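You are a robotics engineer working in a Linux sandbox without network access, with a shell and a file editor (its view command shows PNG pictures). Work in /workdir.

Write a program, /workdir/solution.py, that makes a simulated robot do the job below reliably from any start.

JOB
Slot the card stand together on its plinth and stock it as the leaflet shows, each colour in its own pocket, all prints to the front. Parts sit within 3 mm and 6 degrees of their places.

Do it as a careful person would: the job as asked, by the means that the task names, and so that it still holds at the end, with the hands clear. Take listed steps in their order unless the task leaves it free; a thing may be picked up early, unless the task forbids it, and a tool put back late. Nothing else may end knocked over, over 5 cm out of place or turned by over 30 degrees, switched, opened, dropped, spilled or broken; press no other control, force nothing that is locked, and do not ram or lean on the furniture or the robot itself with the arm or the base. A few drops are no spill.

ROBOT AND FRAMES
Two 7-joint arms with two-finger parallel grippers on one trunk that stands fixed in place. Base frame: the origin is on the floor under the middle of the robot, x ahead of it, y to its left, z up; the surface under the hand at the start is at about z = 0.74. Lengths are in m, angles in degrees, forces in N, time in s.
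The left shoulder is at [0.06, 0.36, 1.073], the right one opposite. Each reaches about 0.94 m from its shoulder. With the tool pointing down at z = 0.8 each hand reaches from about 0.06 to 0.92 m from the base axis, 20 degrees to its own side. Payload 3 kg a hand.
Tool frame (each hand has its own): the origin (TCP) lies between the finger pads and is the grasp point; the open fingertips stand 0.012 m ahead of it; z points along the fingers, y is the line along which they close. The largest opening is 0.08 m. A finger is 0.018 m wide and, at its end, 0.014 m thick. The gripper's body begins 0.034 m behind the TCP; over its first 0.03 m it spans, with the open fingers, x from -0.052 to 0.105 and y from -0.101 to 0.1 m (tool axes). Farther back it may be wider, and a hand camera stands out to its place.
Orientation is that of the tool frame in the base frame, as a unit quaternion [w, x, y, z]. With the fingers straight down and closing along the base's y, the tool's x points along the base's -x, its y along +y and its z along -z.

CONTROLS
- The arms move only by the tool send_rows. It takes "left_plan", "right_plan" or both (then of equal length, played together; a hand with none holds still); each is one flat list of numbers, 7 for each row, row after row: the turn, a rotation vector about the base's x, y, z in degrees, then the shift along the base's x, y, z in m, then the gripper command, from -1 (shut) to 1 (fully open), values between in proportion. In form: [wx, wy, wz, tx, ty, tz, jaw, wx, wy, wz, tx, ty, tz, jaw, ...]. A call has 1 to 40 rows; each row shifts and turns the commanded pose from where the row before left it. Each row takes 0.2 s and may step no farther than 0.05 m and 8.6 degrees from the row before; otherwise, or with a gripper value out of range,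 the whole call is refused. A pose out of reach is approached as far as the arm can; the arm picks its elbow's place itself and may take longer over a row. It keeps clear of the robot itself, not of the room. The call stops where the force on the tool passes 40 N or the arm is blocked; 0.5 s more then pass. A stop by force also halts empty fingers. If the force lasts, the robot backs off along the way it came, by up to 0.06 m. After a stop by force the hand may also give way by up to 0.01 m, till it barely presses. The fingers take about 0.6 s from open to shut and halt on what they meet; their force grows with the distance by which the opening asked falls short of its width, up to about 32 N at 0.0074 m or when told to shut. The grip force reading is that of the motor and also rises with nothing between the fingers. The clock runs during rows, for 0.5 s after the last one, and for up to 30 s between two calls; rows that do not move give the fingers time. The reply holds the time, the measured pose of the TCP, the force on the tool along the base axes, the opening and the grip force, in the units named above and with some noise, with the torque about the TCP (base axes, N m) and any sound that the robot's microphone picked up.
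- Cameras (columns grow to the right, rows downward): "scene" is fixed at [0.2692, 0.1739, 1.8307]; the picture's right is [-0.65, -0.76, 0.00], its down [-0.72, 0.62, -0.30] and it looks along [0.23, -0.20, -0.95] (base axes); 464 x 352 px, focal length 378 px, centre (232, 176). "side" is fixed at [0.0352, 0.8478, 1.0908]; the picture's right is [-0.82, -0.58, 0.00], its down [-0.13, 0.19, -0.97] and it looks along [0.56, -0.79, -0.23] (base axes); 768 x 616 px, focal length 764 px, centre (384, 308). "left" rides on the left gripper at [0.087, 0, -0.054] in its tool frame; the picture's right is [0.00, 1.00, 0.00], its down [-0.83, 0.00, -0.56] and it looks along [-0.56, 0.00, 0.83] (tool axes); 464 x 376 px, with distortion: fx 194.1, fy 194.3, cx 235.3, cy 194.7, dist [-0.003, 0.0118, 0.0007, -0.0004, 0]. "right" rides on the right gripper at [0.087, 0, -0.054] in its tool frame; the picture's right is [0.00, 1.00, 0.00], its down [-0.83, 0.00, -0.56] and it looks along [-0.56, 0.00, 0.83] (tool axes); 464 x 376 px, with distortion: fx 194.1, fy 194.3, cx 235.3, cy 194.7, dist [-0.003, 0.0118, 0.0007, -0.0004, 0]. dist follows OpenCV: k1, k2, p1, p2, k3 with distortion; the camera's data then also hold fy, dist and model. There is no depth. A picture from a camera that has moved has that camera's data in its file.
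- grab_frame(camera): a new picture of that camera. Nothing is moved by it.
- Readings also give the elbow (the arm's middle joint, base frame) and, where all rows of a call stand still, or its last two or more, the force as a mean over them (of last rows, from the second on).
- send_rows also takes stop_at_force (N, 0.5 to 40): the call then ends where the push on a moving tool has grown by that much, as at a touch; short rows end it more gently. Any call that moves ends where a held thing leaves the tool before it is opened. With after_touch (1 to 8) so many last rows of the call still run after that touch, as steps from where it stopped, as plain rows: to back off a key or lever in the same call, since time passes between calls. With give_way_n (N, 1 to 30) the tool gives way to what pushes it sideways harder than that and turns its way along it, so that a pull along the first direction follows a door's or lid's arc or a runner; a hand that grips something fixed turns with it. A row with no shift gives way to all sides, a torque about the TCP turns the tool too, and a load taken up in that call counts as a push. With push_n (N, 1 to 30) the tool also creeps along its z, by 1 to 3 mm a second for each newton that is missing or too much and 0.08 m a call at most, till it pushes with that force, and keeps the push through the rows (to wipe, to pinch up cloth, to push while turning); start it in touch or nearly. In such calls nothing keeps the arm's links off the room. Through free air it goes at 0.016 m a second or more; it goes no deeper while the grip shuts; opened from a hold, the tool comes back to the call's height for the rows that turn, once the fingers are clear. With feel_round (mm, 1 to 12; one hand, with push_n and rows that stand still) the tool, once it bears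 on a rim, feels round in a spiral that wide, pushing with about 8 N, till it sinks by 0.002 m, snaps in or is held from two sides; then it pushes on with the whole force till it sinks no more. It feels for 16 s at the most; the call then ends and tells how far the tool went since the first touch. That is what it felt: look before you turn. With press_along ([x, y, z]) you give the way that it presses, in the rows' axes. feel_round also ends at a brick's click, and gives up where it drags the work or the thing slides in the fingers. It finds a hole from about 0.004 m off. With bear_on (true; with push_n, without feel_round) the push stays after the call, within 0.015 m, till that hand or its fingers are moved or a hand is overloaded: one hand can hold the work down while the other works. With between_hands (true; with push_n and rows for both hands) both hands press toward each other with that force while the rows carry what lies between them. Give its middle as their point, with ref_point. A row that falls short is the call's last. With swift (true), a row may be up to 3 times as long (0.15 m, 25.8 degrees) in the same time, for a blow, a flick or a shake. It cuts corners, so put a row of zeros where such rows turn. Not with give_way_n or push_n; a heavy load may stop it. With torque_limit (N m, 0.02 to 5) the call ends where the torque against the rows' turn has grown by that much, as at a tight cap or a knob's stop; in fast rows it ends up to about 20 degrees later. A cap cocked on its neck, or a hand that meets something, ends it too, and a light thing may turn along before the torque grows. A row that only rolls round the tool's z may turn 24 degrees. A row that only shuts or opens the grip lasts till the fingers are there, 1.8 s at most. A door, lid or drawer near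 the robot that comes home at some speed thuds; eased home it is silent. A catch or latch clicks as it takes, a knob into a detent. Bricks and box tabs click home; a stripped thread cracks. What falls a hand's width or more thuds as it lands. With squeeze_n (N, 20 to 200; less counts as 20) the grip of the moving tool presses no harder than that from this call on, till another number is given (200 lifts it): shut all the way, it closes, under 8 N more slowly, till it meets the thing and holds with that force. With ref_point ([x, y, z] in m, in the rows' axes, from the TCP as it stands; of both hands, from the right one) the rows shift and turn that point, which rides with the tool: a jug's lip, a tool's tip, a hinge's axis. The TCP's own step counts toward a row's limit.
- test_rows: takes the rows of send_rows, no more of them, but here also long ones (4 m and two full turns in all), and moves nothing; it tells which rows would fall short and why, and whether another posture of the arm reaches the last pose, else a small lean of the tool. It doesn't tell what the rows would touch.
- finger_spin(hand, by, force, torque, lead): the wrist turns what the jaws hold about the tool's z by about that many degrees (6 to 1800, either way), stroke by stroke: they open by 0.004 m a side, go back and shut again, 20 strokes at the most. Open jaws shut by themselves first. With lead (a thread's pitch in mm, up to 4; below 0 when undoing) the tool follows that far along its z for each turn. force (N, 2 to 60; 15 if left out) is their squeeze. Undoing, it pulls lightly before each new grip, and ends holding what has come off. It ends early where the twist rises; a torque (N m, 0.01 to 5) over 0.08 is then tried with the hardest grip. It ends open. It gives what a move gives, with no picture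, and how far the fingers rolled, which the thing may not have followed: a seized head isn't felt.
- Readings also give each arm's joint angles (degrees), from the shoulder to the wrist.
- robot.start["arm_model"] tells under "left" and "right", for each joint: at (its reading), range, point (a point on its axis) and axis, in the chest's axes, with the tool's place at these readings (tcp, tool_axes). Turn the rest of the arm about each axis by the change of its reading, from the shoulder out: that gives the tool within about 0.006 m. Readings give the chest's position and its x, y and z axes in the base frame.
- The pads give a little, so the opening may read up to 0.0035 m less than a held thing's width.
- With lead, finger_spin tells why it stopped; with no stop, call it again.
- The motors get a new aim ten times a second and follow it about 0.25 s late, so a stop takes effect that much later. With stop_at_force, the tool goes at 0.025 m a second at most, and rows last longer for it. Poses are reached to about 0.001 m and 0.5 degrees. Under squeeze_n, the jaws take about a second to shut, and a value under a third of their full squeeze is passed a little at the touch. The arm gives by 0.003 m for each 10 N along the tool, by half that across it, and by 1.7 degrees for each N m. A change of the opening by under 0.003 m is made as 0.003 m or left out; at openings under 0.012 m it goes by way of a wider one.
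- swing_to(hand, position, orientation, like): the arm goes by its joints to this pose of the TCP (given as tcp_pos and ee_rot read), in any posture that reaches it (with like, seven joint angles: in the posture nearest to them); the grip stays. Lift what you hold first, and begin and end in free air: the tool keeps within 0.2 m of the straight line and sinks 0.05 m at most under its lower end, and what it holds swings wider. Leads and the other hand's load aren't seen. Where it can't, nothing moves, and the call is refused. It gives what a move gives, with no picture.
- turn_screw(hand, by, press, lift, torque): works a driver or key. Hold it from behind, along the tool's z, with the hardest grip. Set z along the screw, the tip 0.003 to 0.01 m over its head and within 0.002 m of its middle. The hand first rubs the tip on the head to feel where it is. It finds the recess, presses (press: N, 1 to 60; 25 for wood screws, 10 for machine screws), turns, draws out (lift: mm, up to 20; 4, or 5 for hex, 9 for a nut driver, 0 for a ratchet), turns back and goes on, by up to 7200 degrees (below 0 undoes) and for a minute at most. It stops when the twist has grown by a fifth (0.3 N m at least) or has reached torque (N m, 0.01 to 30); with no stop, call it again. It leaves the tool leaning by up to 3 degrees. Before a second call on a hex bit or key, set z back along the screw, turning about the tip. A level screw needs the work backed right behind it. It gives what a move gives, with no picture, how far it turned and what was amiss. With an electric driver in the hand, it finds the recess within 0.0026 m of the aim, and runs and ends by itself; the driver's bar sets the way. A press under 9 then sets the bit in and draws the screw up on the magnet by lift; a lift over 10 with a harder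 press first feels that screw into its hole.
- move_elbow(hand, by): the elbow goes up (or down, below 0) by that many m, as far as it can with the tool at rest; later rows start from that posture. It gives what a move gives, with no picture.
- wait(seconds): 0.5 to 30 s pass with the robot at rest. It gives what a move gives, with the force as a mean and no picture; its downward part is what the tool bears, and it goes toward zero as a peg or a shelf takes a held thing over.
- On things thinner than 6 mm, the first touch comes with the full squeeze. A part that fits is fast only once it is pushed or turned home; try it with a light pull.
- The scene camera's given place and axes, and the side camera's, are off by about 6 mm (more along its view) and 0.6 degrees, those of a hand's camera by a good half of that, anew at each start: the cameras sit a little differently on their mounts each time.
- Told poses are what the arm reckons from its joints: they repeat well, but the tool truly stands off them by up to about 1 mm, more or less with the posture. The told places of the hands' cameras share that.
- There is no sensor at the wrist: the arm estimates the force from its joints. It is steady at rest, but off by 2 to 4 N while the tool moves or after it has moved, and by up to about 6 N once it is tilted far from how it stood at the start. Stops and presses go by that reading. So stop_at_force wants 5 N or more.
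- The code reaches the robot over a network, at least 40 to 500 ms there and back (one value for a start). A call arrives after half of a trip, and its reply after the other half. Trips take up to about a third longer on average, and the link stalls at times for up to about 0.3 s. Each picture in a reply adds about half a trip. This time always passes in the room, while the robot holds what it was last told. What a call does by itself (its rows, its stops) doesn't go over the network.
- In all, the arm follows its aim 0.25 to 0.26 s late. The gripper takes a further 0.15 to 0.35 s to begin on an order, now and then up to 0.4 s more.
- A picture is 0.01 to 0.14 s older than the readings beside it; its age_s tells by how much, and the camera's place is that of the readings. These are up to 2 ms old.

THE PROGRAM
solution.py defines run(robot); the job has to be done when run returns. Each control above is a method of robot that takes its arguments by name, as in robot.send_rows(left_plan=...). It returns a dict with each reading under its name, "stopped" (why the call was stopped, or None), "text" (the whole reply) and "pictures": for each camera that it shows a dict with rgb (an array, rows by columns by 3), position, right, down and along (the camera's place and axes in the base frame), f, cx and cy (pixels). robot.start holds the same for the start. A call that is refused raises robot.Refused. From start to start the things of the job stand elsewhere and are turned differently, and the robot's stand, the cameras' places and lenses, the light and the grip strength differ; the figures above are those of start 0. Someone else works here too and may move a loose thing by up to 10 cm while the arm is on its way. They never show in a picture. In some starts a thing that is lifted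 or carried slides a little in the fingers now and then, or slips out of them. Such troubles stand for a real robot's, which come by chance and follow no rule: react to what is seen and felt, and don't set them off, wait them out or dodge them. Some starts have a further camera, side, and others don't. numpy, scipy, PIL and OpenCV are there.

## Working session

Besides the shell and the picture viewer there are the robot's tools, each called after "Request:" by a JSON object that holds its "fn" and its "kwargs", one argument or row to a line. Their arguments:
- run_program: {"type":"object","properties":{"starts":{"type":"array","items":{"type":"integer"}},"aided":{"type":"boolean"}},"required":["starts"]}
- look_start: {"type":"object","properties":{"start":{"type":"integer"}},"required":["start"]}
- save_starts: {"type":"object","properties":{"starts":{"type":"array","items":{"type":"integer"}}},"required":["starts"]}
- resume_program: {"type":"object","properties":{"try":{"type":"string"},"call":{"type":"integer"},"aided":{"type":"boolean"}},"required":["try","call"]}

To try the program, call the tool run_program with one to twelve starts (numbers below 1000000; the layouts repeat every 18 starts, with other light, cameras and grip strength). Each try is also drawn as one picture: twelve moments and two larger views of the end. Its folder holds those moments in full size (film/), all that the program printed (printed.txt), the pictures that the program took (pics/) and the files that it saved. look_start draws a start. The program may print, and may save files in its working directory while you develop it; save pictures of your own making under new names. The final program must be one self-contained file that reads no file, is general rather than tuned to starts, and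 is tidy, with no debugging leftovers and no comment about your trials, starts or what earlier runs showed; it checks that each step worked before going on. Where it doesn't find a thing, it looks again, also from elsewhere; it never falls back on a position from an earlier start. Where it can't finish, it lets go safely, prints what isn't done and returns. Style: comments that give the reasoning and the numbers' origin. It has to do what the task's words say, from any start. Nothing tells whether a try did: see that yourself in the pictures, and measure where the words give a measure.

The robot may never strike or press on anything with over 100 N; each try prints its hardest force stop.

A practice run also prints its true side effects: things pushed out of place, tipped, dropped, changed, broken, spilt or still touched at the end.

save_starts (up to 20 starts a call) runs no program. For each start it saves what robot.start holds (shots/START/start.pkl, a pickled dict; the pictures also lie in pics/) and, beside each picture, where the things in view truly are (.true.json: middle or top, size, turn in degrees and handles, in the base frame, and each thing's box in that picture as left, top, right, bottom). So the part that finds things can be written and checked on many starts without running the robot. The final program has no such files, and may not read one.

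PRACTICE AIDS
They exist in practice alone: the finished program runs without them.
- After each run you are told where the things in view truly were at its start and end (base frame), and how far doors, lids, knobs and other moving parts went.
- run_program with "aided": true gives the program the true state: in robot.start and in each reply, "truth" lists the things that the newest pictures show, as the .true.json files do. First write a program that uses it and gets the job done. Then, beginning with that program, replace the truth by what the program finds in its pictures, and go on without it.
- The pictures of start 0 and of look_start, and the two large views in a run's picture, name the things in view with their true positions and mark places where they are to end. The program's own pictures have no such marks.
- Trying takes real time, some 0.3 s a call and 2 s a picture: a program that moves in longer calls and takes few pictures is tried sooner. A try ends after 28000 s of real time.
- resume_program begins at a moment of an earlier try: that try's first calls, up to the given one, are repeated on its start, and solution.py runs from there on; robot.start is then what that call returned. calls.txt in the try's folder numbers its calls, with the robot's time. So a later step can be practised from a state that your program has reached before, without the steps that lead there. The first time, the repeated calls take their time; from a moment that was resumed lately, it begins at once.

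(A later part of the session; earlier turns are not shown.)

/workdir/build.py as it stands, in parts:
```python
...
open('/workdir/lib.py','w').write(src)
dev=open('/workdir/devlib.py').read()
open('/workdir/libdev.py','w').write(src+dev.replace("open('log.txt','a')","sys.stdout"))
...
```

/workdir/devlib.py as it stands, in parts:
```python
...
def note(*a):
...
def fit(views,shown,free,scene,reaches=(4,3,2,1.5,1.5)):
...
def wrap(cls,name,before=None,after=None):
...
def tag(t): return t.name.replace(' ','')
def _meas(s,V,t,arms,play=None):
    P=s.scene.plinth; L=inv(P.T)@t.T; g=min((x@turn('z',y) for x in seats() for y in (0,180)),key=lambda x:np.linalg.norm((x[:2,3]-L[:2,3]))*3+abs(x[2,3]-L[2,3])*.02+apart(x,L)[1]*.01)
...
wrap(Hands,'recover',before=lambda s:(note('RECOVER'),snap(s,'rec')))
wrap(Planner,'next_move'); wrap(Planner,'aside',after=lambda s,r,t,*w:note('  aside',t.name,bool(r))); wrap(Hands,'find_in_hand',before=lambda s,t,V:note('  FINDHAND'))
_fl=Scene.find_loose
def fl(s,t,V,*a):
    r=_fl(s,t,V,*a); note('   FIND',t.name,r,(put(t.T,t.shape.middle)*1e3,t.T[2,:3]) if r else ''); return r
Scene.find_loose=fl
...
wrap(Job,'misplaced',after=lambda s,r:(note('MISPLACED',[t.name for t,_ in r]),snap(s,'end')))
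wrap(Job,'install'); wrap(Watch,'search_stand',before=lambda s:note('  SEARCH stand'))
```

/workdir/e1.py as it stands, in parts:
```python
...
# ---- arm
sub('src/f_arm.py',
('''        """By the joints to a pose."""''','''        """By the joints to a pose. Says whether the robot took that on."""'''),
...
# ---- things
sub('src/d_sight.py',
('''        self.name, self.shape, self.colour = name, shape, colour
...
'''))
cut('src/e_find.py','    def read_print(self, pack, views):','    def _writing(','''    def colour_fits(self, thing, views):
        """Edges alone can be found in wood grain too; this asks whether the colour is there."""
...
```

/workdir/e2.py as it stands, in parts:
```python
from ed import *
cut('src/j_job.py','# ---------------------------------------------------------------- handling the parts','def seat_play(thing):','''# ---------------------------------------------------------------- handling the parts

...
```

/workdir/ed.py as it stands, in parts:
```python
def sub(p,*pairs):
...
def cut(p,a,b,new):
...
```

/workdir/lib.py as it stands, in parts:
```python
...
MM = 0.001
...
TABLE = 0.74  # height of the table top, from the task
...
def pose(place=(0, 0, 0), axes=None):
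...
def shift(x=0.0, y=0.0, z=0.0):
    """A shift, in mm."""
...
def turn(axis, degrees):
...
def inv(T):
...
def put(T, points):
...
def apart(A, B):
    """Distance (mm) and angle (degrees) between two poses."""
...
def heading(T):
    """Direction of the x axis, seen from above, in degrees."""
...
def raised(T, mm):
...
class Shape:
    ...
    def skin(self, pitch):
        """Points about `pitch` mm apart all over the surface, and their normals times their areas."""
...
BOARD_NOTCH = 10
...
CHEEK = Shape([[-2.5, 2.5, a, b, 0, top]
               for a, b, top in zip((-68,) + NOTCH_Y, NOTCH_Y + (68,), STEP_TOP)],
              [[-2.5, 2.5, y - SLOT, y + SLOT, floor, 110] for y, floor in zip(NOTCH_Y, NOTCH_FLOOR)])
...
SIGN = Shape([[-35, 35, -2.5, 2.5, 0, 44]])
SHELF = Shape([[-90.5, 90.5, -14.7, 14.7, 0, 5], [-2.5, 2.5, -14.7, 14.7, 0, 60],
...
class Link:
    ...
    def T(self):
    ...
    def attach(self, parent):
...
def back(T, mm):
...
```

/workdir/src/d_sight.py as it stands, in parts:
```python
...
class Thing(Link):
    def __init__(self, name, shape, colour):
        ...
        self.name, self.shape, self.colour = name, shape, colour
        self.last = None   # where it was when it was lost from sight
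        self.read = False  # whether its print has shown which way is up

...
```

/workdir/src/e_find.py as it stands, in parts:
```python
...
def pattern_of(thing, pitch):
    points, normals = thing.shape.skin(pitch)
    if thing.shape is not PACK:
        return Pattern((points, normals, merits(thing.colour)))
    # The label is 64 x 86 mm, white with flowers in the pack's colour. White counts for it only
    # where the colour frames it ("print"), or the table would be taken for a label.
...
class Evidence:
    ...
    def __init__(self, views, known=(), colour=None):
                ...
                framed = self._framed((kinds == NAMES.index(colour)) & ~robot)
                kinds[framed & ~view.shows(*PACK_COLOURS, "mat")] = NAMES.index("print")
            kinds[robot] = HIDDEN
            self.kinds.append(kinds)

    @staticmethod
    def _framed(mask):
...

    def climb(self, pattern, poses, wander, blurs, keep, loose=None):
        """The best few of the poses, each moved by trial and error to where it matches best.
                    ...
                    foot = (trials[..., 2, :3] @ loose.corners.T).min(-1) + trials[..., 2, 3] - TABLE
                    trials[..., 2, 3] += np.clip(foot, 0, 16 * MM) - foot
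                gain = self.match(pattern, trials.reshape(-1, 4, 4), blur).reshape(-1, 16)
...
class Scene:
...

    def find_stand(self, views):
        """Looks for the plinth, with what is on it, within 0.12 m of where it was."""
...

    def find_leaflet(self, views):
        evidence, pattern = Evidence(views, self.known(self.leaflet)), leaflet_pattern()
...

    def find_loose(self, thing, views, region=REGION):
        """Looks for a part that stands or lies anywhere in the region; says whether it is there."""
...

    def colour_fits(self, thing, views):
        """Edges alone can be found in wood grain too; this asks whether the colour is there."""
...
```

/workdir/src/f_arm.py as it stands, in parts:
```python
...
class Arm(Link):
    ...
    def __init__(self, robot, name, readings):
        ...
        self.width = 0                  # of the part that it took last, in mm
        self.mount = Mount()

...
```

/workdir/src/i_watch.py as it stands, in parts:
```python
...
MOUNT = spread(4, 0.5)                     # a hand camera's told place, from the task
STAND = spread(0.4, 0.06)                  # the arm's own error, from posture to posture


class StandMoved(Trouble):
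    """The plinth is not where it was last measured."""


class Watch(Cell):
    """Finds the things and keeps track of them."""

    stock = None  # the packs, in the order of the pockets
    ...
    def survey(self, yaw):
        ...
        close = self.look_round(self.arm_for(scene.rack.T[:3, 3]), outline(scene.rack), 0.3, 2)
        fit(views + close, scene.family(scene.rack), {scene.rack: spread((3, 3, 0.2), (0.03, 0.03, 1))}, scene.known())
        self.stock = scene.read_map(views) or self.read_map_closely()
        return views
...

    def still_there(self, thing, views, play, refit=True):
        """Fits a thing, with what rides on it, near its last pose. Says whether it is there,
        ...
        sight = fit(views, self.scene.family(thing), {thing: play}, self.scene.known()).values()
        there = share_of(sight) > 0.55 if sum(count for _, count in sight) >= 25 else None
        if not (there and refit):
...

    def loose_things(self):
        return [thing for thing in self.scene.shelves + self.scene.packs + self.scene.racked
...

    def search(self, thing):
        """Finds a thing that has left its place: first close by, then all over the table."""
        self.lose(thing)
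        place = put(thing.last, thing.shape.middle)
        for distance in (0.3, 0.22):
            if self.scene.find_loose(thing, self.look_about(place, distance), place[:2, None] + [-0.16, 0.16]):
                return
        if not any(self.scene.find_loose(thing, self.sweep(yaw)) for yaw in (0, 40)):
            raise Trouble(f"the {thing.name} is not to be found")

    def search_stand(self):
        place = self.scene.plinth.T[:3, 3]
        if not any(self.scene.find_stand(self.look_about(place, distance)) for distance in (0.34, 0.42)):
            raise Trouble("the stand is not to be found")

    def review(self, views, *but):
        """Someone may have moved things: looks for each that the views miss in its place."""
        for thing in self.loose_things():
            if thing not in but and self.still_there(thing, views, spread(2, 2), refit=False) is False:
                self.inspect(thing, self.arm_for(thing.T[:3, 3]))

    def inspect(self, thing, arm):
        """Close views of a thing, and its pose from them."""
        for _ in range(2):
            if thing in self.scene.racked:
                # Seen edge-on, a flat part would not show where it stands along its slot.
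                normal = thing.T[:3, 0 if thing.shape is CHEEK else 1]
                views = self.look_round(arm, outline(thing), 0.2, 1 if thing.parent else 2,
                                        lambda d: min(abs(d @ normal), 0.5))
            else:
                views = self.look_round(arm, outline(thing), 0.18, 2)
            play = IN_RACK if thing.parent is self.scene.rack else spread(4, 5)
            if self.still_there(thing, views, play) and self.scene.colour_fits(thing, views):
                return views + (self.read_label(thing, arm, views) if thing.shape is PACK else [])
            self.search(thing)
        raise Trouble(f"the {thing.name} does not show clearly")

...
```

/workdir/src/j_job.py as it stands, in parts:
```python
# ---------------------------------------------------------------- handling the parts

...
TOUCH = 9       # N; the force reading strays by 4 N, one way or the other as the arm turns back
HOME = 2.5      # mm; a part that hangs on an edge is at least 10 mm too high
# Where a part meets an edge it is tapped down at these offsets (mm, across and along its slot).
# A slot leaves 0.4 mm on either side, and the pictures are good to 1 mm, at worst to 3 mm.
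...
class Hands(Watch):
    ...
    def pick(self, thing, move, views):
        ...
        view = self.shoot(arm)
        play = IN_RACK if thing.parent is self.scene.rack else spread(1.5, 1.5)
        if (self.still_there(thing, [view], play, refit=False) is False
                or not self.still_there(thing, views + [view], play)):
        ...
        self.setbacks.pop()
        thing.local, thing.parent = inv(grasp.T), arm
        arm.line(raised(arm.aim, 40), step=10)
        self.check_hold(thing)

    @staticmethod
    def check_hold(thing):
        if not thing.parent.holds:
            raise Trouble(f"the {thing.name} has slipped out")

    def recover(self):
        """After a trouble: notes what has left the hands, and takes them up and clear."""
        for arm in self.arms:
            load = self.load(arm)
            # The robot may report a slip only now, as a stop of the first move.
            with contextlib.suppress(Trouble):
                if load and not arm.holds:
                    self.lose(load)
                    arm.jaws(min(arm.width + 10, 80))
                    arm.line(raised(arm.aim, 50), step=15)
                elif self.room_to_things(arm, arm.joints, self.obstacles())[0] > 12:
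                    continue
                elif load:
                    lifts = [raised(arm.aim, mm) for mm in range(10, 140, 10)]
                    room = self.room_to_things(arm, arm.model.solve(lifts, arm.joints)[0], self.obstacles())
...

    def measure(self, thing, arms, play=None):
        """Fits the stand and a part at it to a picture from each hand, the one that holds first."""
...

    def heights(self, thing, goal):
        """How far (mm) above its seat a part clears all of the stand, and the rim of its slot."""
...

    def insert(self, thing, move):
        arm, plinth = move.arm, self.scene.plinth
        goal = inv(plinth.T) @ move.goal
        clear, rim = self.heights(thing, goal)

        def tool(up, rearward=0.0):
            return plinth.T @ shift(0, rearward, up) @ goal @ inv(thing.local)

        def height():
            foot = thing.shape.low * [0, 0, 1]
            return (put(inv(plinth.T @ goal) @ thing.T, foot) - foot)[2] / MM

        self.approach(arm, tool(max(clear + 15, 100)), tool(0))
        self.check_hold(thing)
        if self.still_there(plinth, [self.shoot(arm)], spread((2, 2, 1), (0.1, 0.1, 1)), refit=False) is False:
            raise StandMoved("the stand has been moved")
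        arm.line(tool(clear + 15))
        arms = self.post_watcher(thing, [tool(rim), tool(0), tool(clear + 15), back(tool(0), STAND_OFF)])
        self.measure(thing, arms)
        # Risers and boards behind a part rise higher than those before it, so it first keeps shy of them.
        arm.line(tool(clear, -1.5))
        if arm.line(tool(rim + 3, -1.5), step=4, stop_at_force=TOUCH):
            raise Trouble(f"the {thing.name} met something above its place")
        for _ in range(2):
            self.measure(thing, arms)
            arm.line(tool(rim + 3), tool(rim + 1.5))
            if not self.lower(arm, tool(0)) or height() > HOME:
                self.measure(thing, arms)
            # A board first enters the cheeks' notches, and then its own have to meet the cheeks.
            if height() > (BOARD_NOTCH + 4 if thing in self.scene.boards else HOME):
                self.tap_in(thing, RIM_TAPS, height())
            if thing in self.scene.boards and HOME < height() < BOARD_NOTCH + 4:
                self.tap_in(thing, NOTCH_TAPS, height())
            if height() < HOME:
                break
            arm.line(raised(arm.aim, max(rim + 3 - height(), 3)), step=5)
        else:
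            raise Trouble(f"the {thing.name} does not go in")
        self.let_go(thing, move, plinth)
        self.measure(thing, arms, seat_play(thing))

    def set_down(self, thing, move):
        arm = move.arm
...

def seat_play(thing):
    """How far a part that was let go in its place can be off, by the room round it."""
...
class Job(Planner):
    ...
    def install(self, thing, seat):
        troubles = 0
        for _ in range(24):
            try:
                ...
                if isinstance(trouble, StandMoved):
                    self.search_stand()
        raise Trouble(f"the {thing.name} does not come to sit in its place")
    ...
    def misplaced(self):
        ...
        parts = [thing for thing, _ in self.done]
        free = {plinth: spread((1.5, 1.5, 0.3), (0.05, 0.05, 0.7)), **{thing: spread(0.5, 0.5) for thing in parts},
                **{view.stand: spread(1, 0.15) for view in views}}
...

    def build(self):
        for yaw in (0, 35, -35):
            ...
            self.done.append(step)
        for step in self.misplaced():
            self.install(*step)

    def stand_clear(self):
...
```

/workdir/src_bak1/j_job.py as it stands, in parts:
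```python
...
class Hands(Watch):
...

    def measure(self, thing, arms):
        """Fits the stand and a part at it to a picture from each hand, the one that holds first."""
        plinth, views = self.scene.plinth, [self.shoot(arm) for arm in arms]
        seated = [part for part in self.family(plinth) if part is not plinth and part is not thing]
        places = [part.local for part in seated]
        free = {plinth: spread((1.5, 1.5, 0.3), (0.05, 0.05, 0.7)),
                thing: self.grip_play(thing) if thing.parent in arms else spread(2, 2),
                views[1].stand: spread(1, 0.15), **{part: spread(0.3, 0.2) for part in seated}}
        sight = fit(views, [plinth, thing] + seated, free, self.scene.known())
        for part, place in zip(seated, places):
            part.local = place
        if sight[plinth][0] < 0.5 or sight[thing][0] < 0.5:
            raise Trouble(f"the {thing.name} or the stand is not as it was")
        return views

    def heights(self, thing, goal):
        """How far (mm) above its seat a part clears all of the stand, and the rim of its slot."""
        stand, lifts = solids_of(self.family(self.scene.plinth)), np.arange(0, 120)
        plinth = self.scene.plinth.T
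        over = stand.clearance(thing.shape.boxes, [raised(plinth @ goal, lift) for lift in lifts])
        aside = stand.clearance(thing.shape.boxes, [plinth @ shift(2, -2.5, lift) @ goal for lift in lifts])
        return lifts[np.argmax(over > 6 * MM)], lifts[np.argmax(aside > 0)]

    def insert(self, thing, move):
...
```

```bash
cd /workdir; rm -rf src_bak3; cp -r src src_bak3; cat ed.py; cat > e3.py <<'E'
from ed import *
J='src/j_job.py'; W='src/i_watch.py'; F='src/e_find.py'
sub(J,("""HOME = 2.5      # mm; a part that hangs on an edge is at least 10 mm too high
""","""HOME = 7.5      # mm; a part that hangs on an edge is at least 10 mm too high
"""))
cut(J,"    @staticmethod\n    def grip_play","    def measure(",'''    @staticmethod
    def grip_play(thing, height=0.03):
        """The pads fix a part across the fingers; between them it can shift and turn. Its height
        keeps to the guess, since one rim of a 5 mm edge is easily taken for the other."""
        across, upward = abs(thing.local[1, :3]) > 0.7, abs(thing.T[2, :3]) > 0.7
        # Of the sign little more than its foot shows, which cannot tell a shift from a tilt.
        mm, degrees = (0.7, 0.05) if thing.shape is SIGN else (2.5, 3)
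        return spread(np.select([across, upward], [0.4, height], mm), np.where(across, degrees, 0.25))

    def find_in_hand(self, thing, views):
        """A part can slide in the fingers by more than a fit spans, the way its weight pulls now
        or did when it was lifted, and it can turn between the pads."""
        arm, slides = thing.parent, [turn("y", 7), turn("y", -7)]
        for down in np.unique(np.round([-arm.tool[2, :3], arm.lifted], 1), axis=0):
            slides += [shift(*down * [mm, 0, mm]) for mm in (5.5, 11, 16.5, -5.5)]
        self.best_guess(thing, views, self.grip_play(thing),
                        [slide @ thing.local for slide in slides], self.grip_play(thing, 1))

''')
sub(J,("""        thing.local, thing.parent = inv(grasp.T), arm
""","""        thing.local, thing.parent, arm.lifted = inv(grasp.T), arm, -tool[2, :3]
"""))
sub('src/f_arm.py',("""        self.mount = Mount()""","""        self.lifted = np.zeros(3)       # where "down" was in the tool frame as it took that part
        self.mount = Mount()"""))
cut(J,"    def measure(","    def heights(",'''    def measure(self, thing, arms):
        """Fits the stand and a part at it to a picture from each hand, the one that holds first."""
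        plinth, views = self.scene.plinth, [self.shoot(arm) for arm in arms]
        held = thing.parent in self.arms
        seated = [part for part in self.scene.family(plinth) if part is not plinth and part is not thing]
        before = {part: part.local for part in seated + [plinth]}
        free = {plinth: STAND_PLAY, thing: self.grip_play(thing) if held else seat_play(thing),
                **{view.stand: spread(1, 0.15) for view in views[1:]},
                **{part: spread(0.3, 0.2) for part in seated}}
        sight = fit(views, [plinth, thing] + seated, free, self.scene.known())
        if sight[thing][0] < 0.85:
            (self.find_in_hand if held else self.find_in_seat)(thing, views)
            sight = fit(views, [plinth, thing] + seated, free, self.scene.known(), (2, 1.5, 1.5))
        for part in seated:
            part.local = before[part]
        if share_of([sight[part] for part in before]) < 0.55:
            plinth.local = before[plinth]
            raise StandMoved("the stand is not as it was")
        if sight[thing][0] < 0.5:
            raise Trouble(f"the {thing.name} is not as it should be")
        return views

''')
cut(J,"    def insert(","    def set_down(",'''    def insert(self, thing, move):
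        arm, plinth = move.arm, self.scene.plinth
        goal = inv(plinth.T) @ move.goal
        clear, rim = self.heights(thing, goal)
        foot = np.array([thing.shape.low, thing.shape.low * [-1, -1, 1]])  # two opposite corners
        nudge = np.zeros(3)

        def tool(up, rearward=0.0):
            return plinth.T @ shift(0, rearward, up) @ goal @ pose(nudge) @ inv(thing.local)

        def errors():
            return put(inv(plinth.T @ goal) @ thing.T, foot) - foot

        def height():
            return errors()[:, 2].max() / MM

        self.approach(arm, tool(max(clear + 15, 100)), tool(0))
        self.check_hold(thing)
        if self.still_there(plinth, [self.shoot(arm)], spread((2, 2, 1), (0.1, 0.1, 1)), refit=False) is False:
            raise StandMoved("the stand has been moved")
        arm.line(tool(clear + 15))
        arms = self.post_watcher(thing, [tool(rim), tool(0), tool(clear + 15), back(tool(0), STAND_OFF)])
        self.measure(thing, arms)
        # Risers and boards behind a part rise higher than those before it, so it first keeps shy of them.
        arm.line(tool(clear + 10, -1.5))
        if arm.line(tool(rim + 8, -1.5), step=4, stop_at_force=TOUCH):
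            arm.line(raised(arm.aim, 6))
        for _ in range(4):
            self.measure(thing, arms)
            arm.line(tool(height()), tool(height() - 1.5))
            if not self.lower(arm, tool(0)) or height() > 2.5:
                self.measure(thing, arms)
            tilt = np.diff(errors()[:, 2])[0]
            if thing.shape is PACK:
                # A pack has 3.5 mm of room on either side, and turns in its soft grip on what it meets.
                nudge[0] -= np.clip(tilt, -2.5 * MM, 2.5 * MM)
            elif abs(tilt) < 4 * MM:
                # A board first enters the cheeks' notches, and then its own have to meet the cheeks.
                if height() > (BOARD_NOTCH + 7 if thing in self.scene.boards else HOME):
                    self.tap_in(thing, RIM_TAPS, height())
                if thing in self.scene.boards and HOME < height() < BOARD_NOTCH + 7:
                    self.tap_in(thing, NOTCH_TAPS, height())
            if height() < HOME:
                break
            arm.line(raised(arm.aim, max(rim + 8 - errors()[:, 2].min() / MM, 6)), step=5)
        else:
            raise Trouble(f"the {thing.name} does not go in")
        # Let go, it sinks straight down and stands level; a slot leaves it no play to speak of.
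        settled = goal @ pose(errors().mean(0) * [1, 1, 0] * (thing not in self.scene.racked))
        self.let_go(thing, move, plinth)
        thing.local = settled
        self.measure(thing, arms)

''')
cut(J,"def seat_play(","# ------",'')
sub(W,("""STAND = spread(0.4, 0.06)                  # the arm's own error, from posture to posture
""","""STAND = spread(0.4, 0.06)                  # the arm's own error, from posture to posture
STAND_PLAY = spread((1.5, 1.5, 0.3), (0.05, 0.05, 0.7))  # the loose plinth, from look to look


def seat_play(thing):
    \"\"\"How far a part that rests in its place can be off, by the room round it.\"\"\"
    if thing.shape is PACK:
        return spread((2, 2, 0.05), (1, 0.5, 1.5))
    return spread((1.5 if thing.shape is SHELF else 0.4, 0.4, 0.05), 0.5)
"""))
sub(W,("""        fit(views + close, scene.family(scene.rack), {scene.rack: spread((3, 3, 0.2), (0.03, 0.03, 1))}, scene.known())
""","""        # All things in all views at once pin the cameras down better than the plinth alone does.
        bases = [scene.plinth, scene.rack, *scene.shelves, *scene.packs]
        fit(views + close, bases + scene.racked,
            {**dict.fromkeys(bases, spread((3, 3, 0.3), (0.05, 0.05, 1.5))), **{arm.mount: MOUNT for arm in self.arms},
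             **{view.stand: STAND for view in views + close}}, scene.known())
"""))
sub(W,("""    def loose_things(self):""",'''    def best_guess(self, thing, views, play, rivals, rival_play):
        """Fits a part from its pose and from rival ones. A rival has to do clearly better,
        since labels, creases and shadows bear out some of a wrong pose too."""
        def share(guess, room):
            thing.local = guess
            return fit(views, [thing], {thing: room}, self.scene.known(), (4, 3, 1.5))[thing][0]

        to_beat, best = share(thing.local, play) + 0.13, thing.local
        for rival in rivals if to_beat < 1 else ():
            now = share(rival, rival_play)
            if now > to_beat:
                to_beat, best = now, thing.local
        thing.local = best

    def find_in_seat(self, thing, views):
        """A flat part may hang on its slot's rim; a shelf or a pack may have been pushed along."""
        offsets = [shift(z=10.5)] if thing in self.scene.racked else [shift(5), shift(-5)]
        self.best_guess(thing, views, seat_play(thing), [T @ thing.local for T in offsets], seat_play(thing))

    def loose_things(self):'''))
sub(W,("""            play = IN_RACK if thing.parent is self.scene.rack else spread(4, 5)
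            if self.still_there(thing, views, play) and""","""            if self.still_there(thing, views, self.play_of(thing, 4)) and"""),
("""    def inspect(self, thing, arm):""",'''    def play_of(self, thing, mm):
        """How far a part may be from where it was last seen: `mm` if nothing holds it."""
        if thing.parent is self.scene.rack:
            return IN_RACK
        return seat_play(thing) if thing.parent else spread(mm, mm)

    def inspect(self, thing, arm):'''))
sub(J,("""        play = IN_RACK if thing.parent is self.scene.rack else spread(1.5, 1.5)
""","""        play = self.play_of(thing, 1.5)
"""))
cut(J,"        free = {plinth: spread((1.5, 1.5, 0.3), (0.05, 0.05, 0.7)), **{thing","    def build(",'''        free = {plinth: STAND_PLAY, **{thing: spread(0.3, 0.2) for thing in parts},
                **{view.stand: spread(1, 0.15) for view in views}}
        before = [thing.local for thing in parts]
        sight = fit(views, [plinth] + parts, free, self.scene.known())
        for thing, local in zip(parts, before):
            thing.local = local
        for thing in self.scene.shelves + self.stock:
            if sight[thing][1] > 25:
                self.find_in_seat(thing, views)
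        for pack in self.stock:
            self.scene.read_print(pack, views)
        return [(thing, seat) for thing, seat in self.done if not self.is_seated(thing, seat)]

''')
sub(J,("""        for step in self.misplaced():
            self.install(*step)
""","""        for thing, _ in self.misplaced():
            # A shelf can be taken hold of only when its packs are out of the way.
            for pack in self.stock if thing.shape is SHELF else ():
                if abs((pack.local - thing.local)[1, 3]) < 10 * MM:
                    pack.attach(None)
        for step in self.done:
            if not self.is_seated(*step):
                self.install(*step)
"""))
sub('devlib.py',("def _meas(s,V,t,arms,play=None)","def _meas(s,V,t,arms)"))
E
python e3.py && python build.py x4.py && cat smoke.py x4.py
```

```text
def sub(p,*pairs):
    p='/workdir/'+p; s=open(p).read()
    for a,b in pairs:
        assert a in s,(p,a[:60]); s=s.replace(a,b)
    open(p,'w').write(s)
def cut(p,a,b,new):
    p='/workdir/'+p; s=open(p).read(); i=s.index(a); j=s.index(b,i) if b else len(s); open(p,'w').write(s[:i]+new+s[j:])
# kinematic dry run: ideal robot, ideal sight; exercises travel, planner and the job's control flow
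from offd import *
import sys,time
OUT=[]; L.note=lambda *a:OUT.append(' '.join(map(str,a))); L.snap=lambda *a:None
class Dry:
    class Refused(Exception): pass
    def __init__(s,n): s.start=load(n); s.n=0
    def st(s,a,T,q):
        x,y,z,w=Rotation.from_matrix(T[:3,:3]).as_quat(); h=a.name; s.n+=1
        return {h+'_tcp_pos':T[:3,3],h+'_ee_rot':[w,x,y,z],h+'_joint angles':q/DEG,h+'_finger_gap':max(a.opening,a.width*(a.opening==0))*MM,'stopped':None}
    def send_rows(s,left_plan=None,right_plan=None,**k):
        touch=0; a=s.J.left if left_plan else s.J.right; T=a.aim
        q,re=a.model.solve(T,a.joints); r=s.st(a,T,q[0]); a.aim=T
        if touch: r['stopped']='as much as was asked'
        if re[0]<0: r['out of reach']=1; OUT.append('OUT OF REACH')
        return r
    def swing_to(s,hand,position,orientation,like):
        a=getattr(s.J,hand); w,x,y,z=orientation
        return s.st(a,pose(position,Rotation.from_quat([x,y,z,w]).as_matrix()),np.array(like)*DEG)
Hands.lower=staticmethod(lambda arm,tool:arm.line(tool) or True)
class V0:
    def __init__(s,arm): s.eye=put(arm.tool,CAMERA[:3,3]); s.stand=Link(np.eye(4))
L.fit=lambda views,shown,free,scene,reaches=0:{t:(1,100) for t in shown}
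Cell.shoot=lambda s,arm:V0(arm); Scene.read_print=lambda s,p,V:setattr(p,'read',p.read or p.T[2,1]<.5); Scene.colour_fits=lambda *a:True
for n in eval(sys.argv[1]) if len(sys.argv)>1 else [0]:
    R=Dry(n); J=R.J=Job(R); S=J.scene; t0=time.time(); OUT.clear(); P=pickle.load(open(f'/workdir/data/s{n}.pkl','rb'))
    try:
        J.unseen=270; J.sweep(0)
        for t in S.things: t.local=P.get(t.name)
        for t in S.racked: t.attach(S.rack)
        for p in S.packs:
            if p.T[2,2]<-.9: p.local=p.local@turn('y',180)
        J.unseen=0; J.stock=[S.packs[i] for i in (0,2,4,1,3,5)]
        for st in J.steps(): J.install(*st); J.done.append(st)
        assert not J.misplaced(); J.stand_clear()
        res='ok'
    except Trouble as e: res='FAIL '+str(e)
    print(n,res,R.n,'calls',[o.split()[1] for o in OUT if 'SETDOWN' in o],[o[8:60] for o in OUT if 'TROUBLE' in o or 'OUT OF' in o][:4],round(time.time()-t0),flush=True)
    open(f'/workdir/v/smoke{n}.txt','w').write('\n'.join(OUT))
_run=run
def run(robot):
    t0=time.time()
    try: _run(Rb(robot))
    except Exception as e: note(traceback.format_exc()); print('EXC',repr(e)[:100])
    note('END',time.time()-t0)
```

```bash
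cd /workdir; cat > e3.py <<'E'
from ed import *
J='src/j_job.py'; W='src/i_watch.py'; F='src/e_find.py'
sub(F,("""    if thing.shape is not PACK:
        return Pattern((points, normals, merits(thing.colour)))
""","""    if thing.colour == "white":  # the table is white too, so it counts in full only on darker ground
        return Pattern((points, normals, merits("white", worth=0.2, print=1)))
    if thing.shape is not PACK:
        return Pattern((points, normals, merits(thing.colour)))
"""),
("""                kinds[framed & ~view.shows(*PACK_COLOURS, "mat")] = NAMES.index("print")
""","""                kinds[framed & ~view.shows(*PACK_COLOURS, "mat")] = NAMES.index("print")
            elif colour == "white":
                framed = self._framed(view.shows("mat")) | self._framed(view.shows("brown"))
                kinds[framed & view.shows("white", "pale") & (kinds != HIDDEN)] = NAMES.index("print")
"""),
("""    def climb(self, pattern, poses, wander, blurs, keep, loose=None):""","""    def climb(self, pattern, poses, wander, blurs, keep, loose=None, ceiling=0):"""),
("""        with its lowest corner between the table and the plinth's top.\"\"\"""","""        with its lowest corner between the table and the ceiling (m) over it.\"\"\""""),
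("np.clip(foot, 0, 16 * MM) - foot","np.clip(foot, 0, ceiling) - foot"))
cut(F,"    def find_stand(","    def find_leaflet(",'''    def find_base(self, base, views):
        """Looks for the plinth or the rack, with what is on it, within 0.12 m of where it was."""
        before, family, patches = base.T, self.family(base), []
        for part in family:
            T, (points, normals) = inv(before) @ part.T, part.shape.skin(18)
            # The parts hide one another, so the colour of any of them will do.
            patches.append((put(T, points), normals @ T[:3, :3].T, merits(part.colour, white=0, pale=0)))
        starts = every_way(grid(before[:2, 3:] + [-0.12, 0.13], 0.02).reshape(-1, 2), resting(base.shape, np.eye(4)),
                           heading(before) + np.arange(-36, 37, 12))
        rough = Evidence(views, self.known(*family)).climb(
            Pattern(*patches), starts, spread((8, 8, 0), (0, 0, 5)), (5, 2.5, 1.2), 8)[0]
        trials = [(0.55, before)]
        # A fit may take one rim of a 5 mm edge for the other, so it is begun from either side too.
        for base.local in (before, rough, rough @ shift(y=4), rough @ shift(y=-4)):
            sight = fit(views, family, {base: spread((8, 8, 0), (0, 0, 4))}, self.known(), (6, 4, 3, 2, 1.5))
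            trials.append((share_of(sight.values()), base.local))
        base.local = max(trials, key=lambda trial: trial[0])[1]
        return base.local is not before

''')
cut(F,"    def find_loose(","    def colour_fits(",'''    def find_loose(self, thing, views, region=REGION, heights=(0.02, 0.06)):
        """Looks for a part that stands, leans or lies in the region, with its middle near one of
        these heights over the table; says whether it is there."""
        others, shape = self.known(thing, self.tray, self.rack), thing.shape
        across = "y" if shape is CHEEK else "x"
        leans = (0, 90, -90, 40, -40) if thing in self.racked else (0, 90, -90)
        rests = resting(shape, *[turn(across, lean) for lean in leans], *[turn("y", 90)] * (shape is PACK))
        coarse, fine, middle = pattern_of(thing, 16), pattern_of(thing, 7), pose(shape.middle)
        ceiling, before = max(heights) - 0.044, (thing.local, thing.parent)
        for _ in range(3):
            evidence, starts = Evidence(views, others, thing.colour), []
            for height in heights:
                places = evidence.likely_places([thing.colour, "print"][thing.colour == "white":], region,
                                                TABLE + height, 35)
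                poses = every_way(places, rests, range(0, 360, 20))
                poses[:, 2, 3] += np.clip(TABLE + height - (poses @ middle)[:, 2, 3], 4 * MM, ceiling - 8 * MM)
                starts.append(poses)
            rough = evidence.climb(coarse, np.concatenate(starts), spread((7, 7, 3), (5, 5, 9)), (4, 3), 24,
                                   shape, ceiling)[:6]
            both_ways = np.concatenate([rough, rough @ middle @ turn("z", 180) @ inv(middle)])
            thing.parent = None
            thing.local = evidence.climb(fine, both_ways, spread(2.5, 3), (2, 1.3, 0.7), 6, shape, ceiling)[0]
            edges, count = fit(views, [thing], {thing: spread(4, 5)}, self.known(), (3, 2, 1.5, 1.5))[thing]
            # In its true pose a part bears out well over half of its area and of its edges.
            if evidence.share(fine, thing.T)[0] > 0.4 and edges > 0.5 and count > 25:
                return True
            others.append(copy.copy(thing))  # something else of that colour: look past it
        thing.local, thing.parent = before
        return False

''')
cut(W,"    def search(self","    def review(",'''    def search(self, thing):
        """Finds a thing that has left its place: first close by, then all over the table."""
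        self.lose(thing)
        place = put(thing.last, thing.shape.middle)
        for distance in (0.3, 0.22):
            views = self.look_about(place, distance)
            if self.fell_home(thing, views) or self.scene.find_loose(
                    thing, views, place[:2, None] + [-0.16, 0.16], (0.02, 0.06, 0.1, 0.15)):
                return
        if not any(self.scene.find_loose(thing, self.sweep(yaw), heights=(0.03, 0.08)) for yaw in (0, 40)):
            raise Trouble(f"the {thing.name} is not to be found")

    def fell_home(self, thing, views):
        """Among parts of its own colour only its edges show a part, so its seat is tried by those."""
        plinth = self.scene.plinth
        if thing.seat is not None and np.linalg.norm((plinth.T @ thing.seat - thing.last)[:2, 3]) < 0.03:
            thing.local, thing.parent = thing.seat, plinth
            self.find_in_seat(thing, views)
            if self.still_there(thing, views, seat_play(thing), 0.7) and self.scene.colour_fits(thing, views):
                return True
            thing.local, thing.parent = None, None
        return False

    def search_base(self, base):
        """Finds the plinth or the rack anew, and says whether it has moved."""
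        before = base.T
        if not any(self.scene.find_base(base, self.look_about(before[:3, 3], distance)) for distance in (0.34, 0.42)):
            raise Trouble(f"the {base.name} is not to be found")
        return max(apart(before, base.T)) > 1.2

''')
sub(W,("""    def still_there(self, thing, views, play, refit=True):""","""    def still_there(self, thing, views, play, enough=0.55, refit=True):"""),
("share_of(sight) > 0.55 if","share_of(sight) > enough if"),
("""        for _ in range(2):
            if thing in self.scene.racked:""","""        for attempt in range(3):
            if thing in self.scene.racked:"""),
("""1 if thing.parent else 2,""","""1 if thing.parent and not attempt else 2,"""),
("""            self.search(thing)
        raise Trouble(f"the {thing.name} does not show""","""            if attempt or not (thing.parent and self.search_base(thing.parent)):
                self.search(thing)
        raise Trouble(f"the {thing.name} does not show"""))
sub('src/d_sight.py',("""        self.last = None ""","""        self.seat = None   # where it belongs on the plinth, once its turn has come
        self.last = None """))
sub(J,("self.search_stand()","self.search_base(self.scene.plinth)"),
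("""        troubles = 0
""","""        troubles, thing.seat = 0, seat
"""),
("""            if sight[thing][1] > 25:
                self.find_in_seat(thing, views)
""","""            if sight[thing][1] > 25:
                self.find_in_seat(thing, views)
        for thing in parts:
            if sight[thing][0] < 0.4 and sight[thing][1] > 40:
                self.inspect(thing, self.arm_for(thing.T[:3, 3]))
"""))
sub('devlib.py',("wrap(Watch,'search_stand',before=lambda s:note('  SEARCH stand'))","wrap(Watch,'search_base',before=lambda s,b:note('  SEARCH base',b.name))"),
("def fl(s,t,V,*a):\n    r=_fl(s,t,V,*a)","def fl(s,t,V,*a,**k):\n    r=_fl(s,t,V,*a,**k)"),
("wrap(Hands,'find_in_hand',before=lambda s,t,V:note('  FINDHAND'))","""
_bg=Watch.best_guess
def bg(s,t,V,*a):
    global note
    b=t.local; n=note; note=lambda *a:None
    try: _bg(s,t,V,*a)
    finally: note=n
    d=mm(inv(b)@t.local)
    if abs(d).max()>2.5: note('  RIVAL',t.name,d)
Watch.best_guess=bg"""))
E
python e3.py && python build.py x4.py && python smoke.py "[0]"; cat det.sh t_det.py | head -40
```

```text
0 ok 397 calls [] [] 63
export OMP_NUM_THREADS=1 OPENBLAS_NUM_THREADS=1; python3 t_det.py 'range(0,9)' > v/o1.txt 2>&1 & python3 t_det.py 'range(9,18)' > v/o2.txt 2>&1; wait; cat v/o1.txt v/o2.txt
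from off import *
import time,sys
def err(A,B,sym):
    return min((np.round(apart(A,B@S),1).tolist() for S in sym),key=lambda e:e[1])
I=[np.eye(4)]; Z=I+[turn('z',180)]
for s in eval(sys.argv[1]):
    V,m,T=calibrated(s); th=true_things(T); S=Scene(); t0=time.time(); o=[s]
    cal={h:m[h].local for h in m}
    for h in m: m[h].local=np.eye(4)
    ok=S.find_plinth([V[3],V[4],V[2]]); o+=['P',ok and err(th[0].T,S.plinth.T,I)]
    for h in m: m[h].local=cal[h]
    S.plinth.local=th[0].T
    fit(V[5:9],[S.plinth],{S.plinth:spread(8,3)},S.known(),(8,6,3,2))
    ok=S.find_leaflet(V[:9]); o+=['L',ok and (np.round(S.leaflet.T[:2,3],2).tolist(),round(heading(S.leaflet.T)))]
    mp=ok and S.read_map(V); o+=[mp and ''.join(p.colour[0] for p in mp)]
    ok=S.find_rack(V[9:12]); o+=['R',ok and err(th[3].T,S.boards[1].T,I)]; o+=[round(time.time()-t0,1)]
    print(*o); o=[s]
    for p in S.packs+S.shelves:
        ok=S.find_loose(p,V[:9])
        if not ok: o+=[p.name+' MISSING']; continue
        q=(1,0,(1,)); c=put(p.T,p.shape.middle)
        d,t=min(((np.linalg.norm(put(t.T,t.shape.middle)-c),t) for t in th if t.shape is p.shape),key=lambda a:a[0])
        tilt=np.degrees(np.arccos(abs(p.T[2,2])))
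        o+=[('%s %.2f %.1f %.2f|'%(p.name[:2],q[0],q[1]*1e3,q[2][0]) if min(q[0],q[2][0])<.7 else p.name[:2])+('' if p.colour=='purple' or d<.004 and abs(tilt-min(t.tilt,180-t.tilt))<2 else '**%.0f %.0f/%d**'%(d*1e3,tilt,t.tilt))]
    S.find_tray(V[:5])
    print('   ',*o,np.round(S.tray.T[:2,3],3),round(time.time()-t0,1))
    pickle.dump({t.name:t.T for t in S.known()},open(f'data/s{s}.pkl','wb'))
    sheet([draw(V[i],S.known(),1) for i in (0,1,2,3,9,11)],f'v/d{s}.png',3)
```

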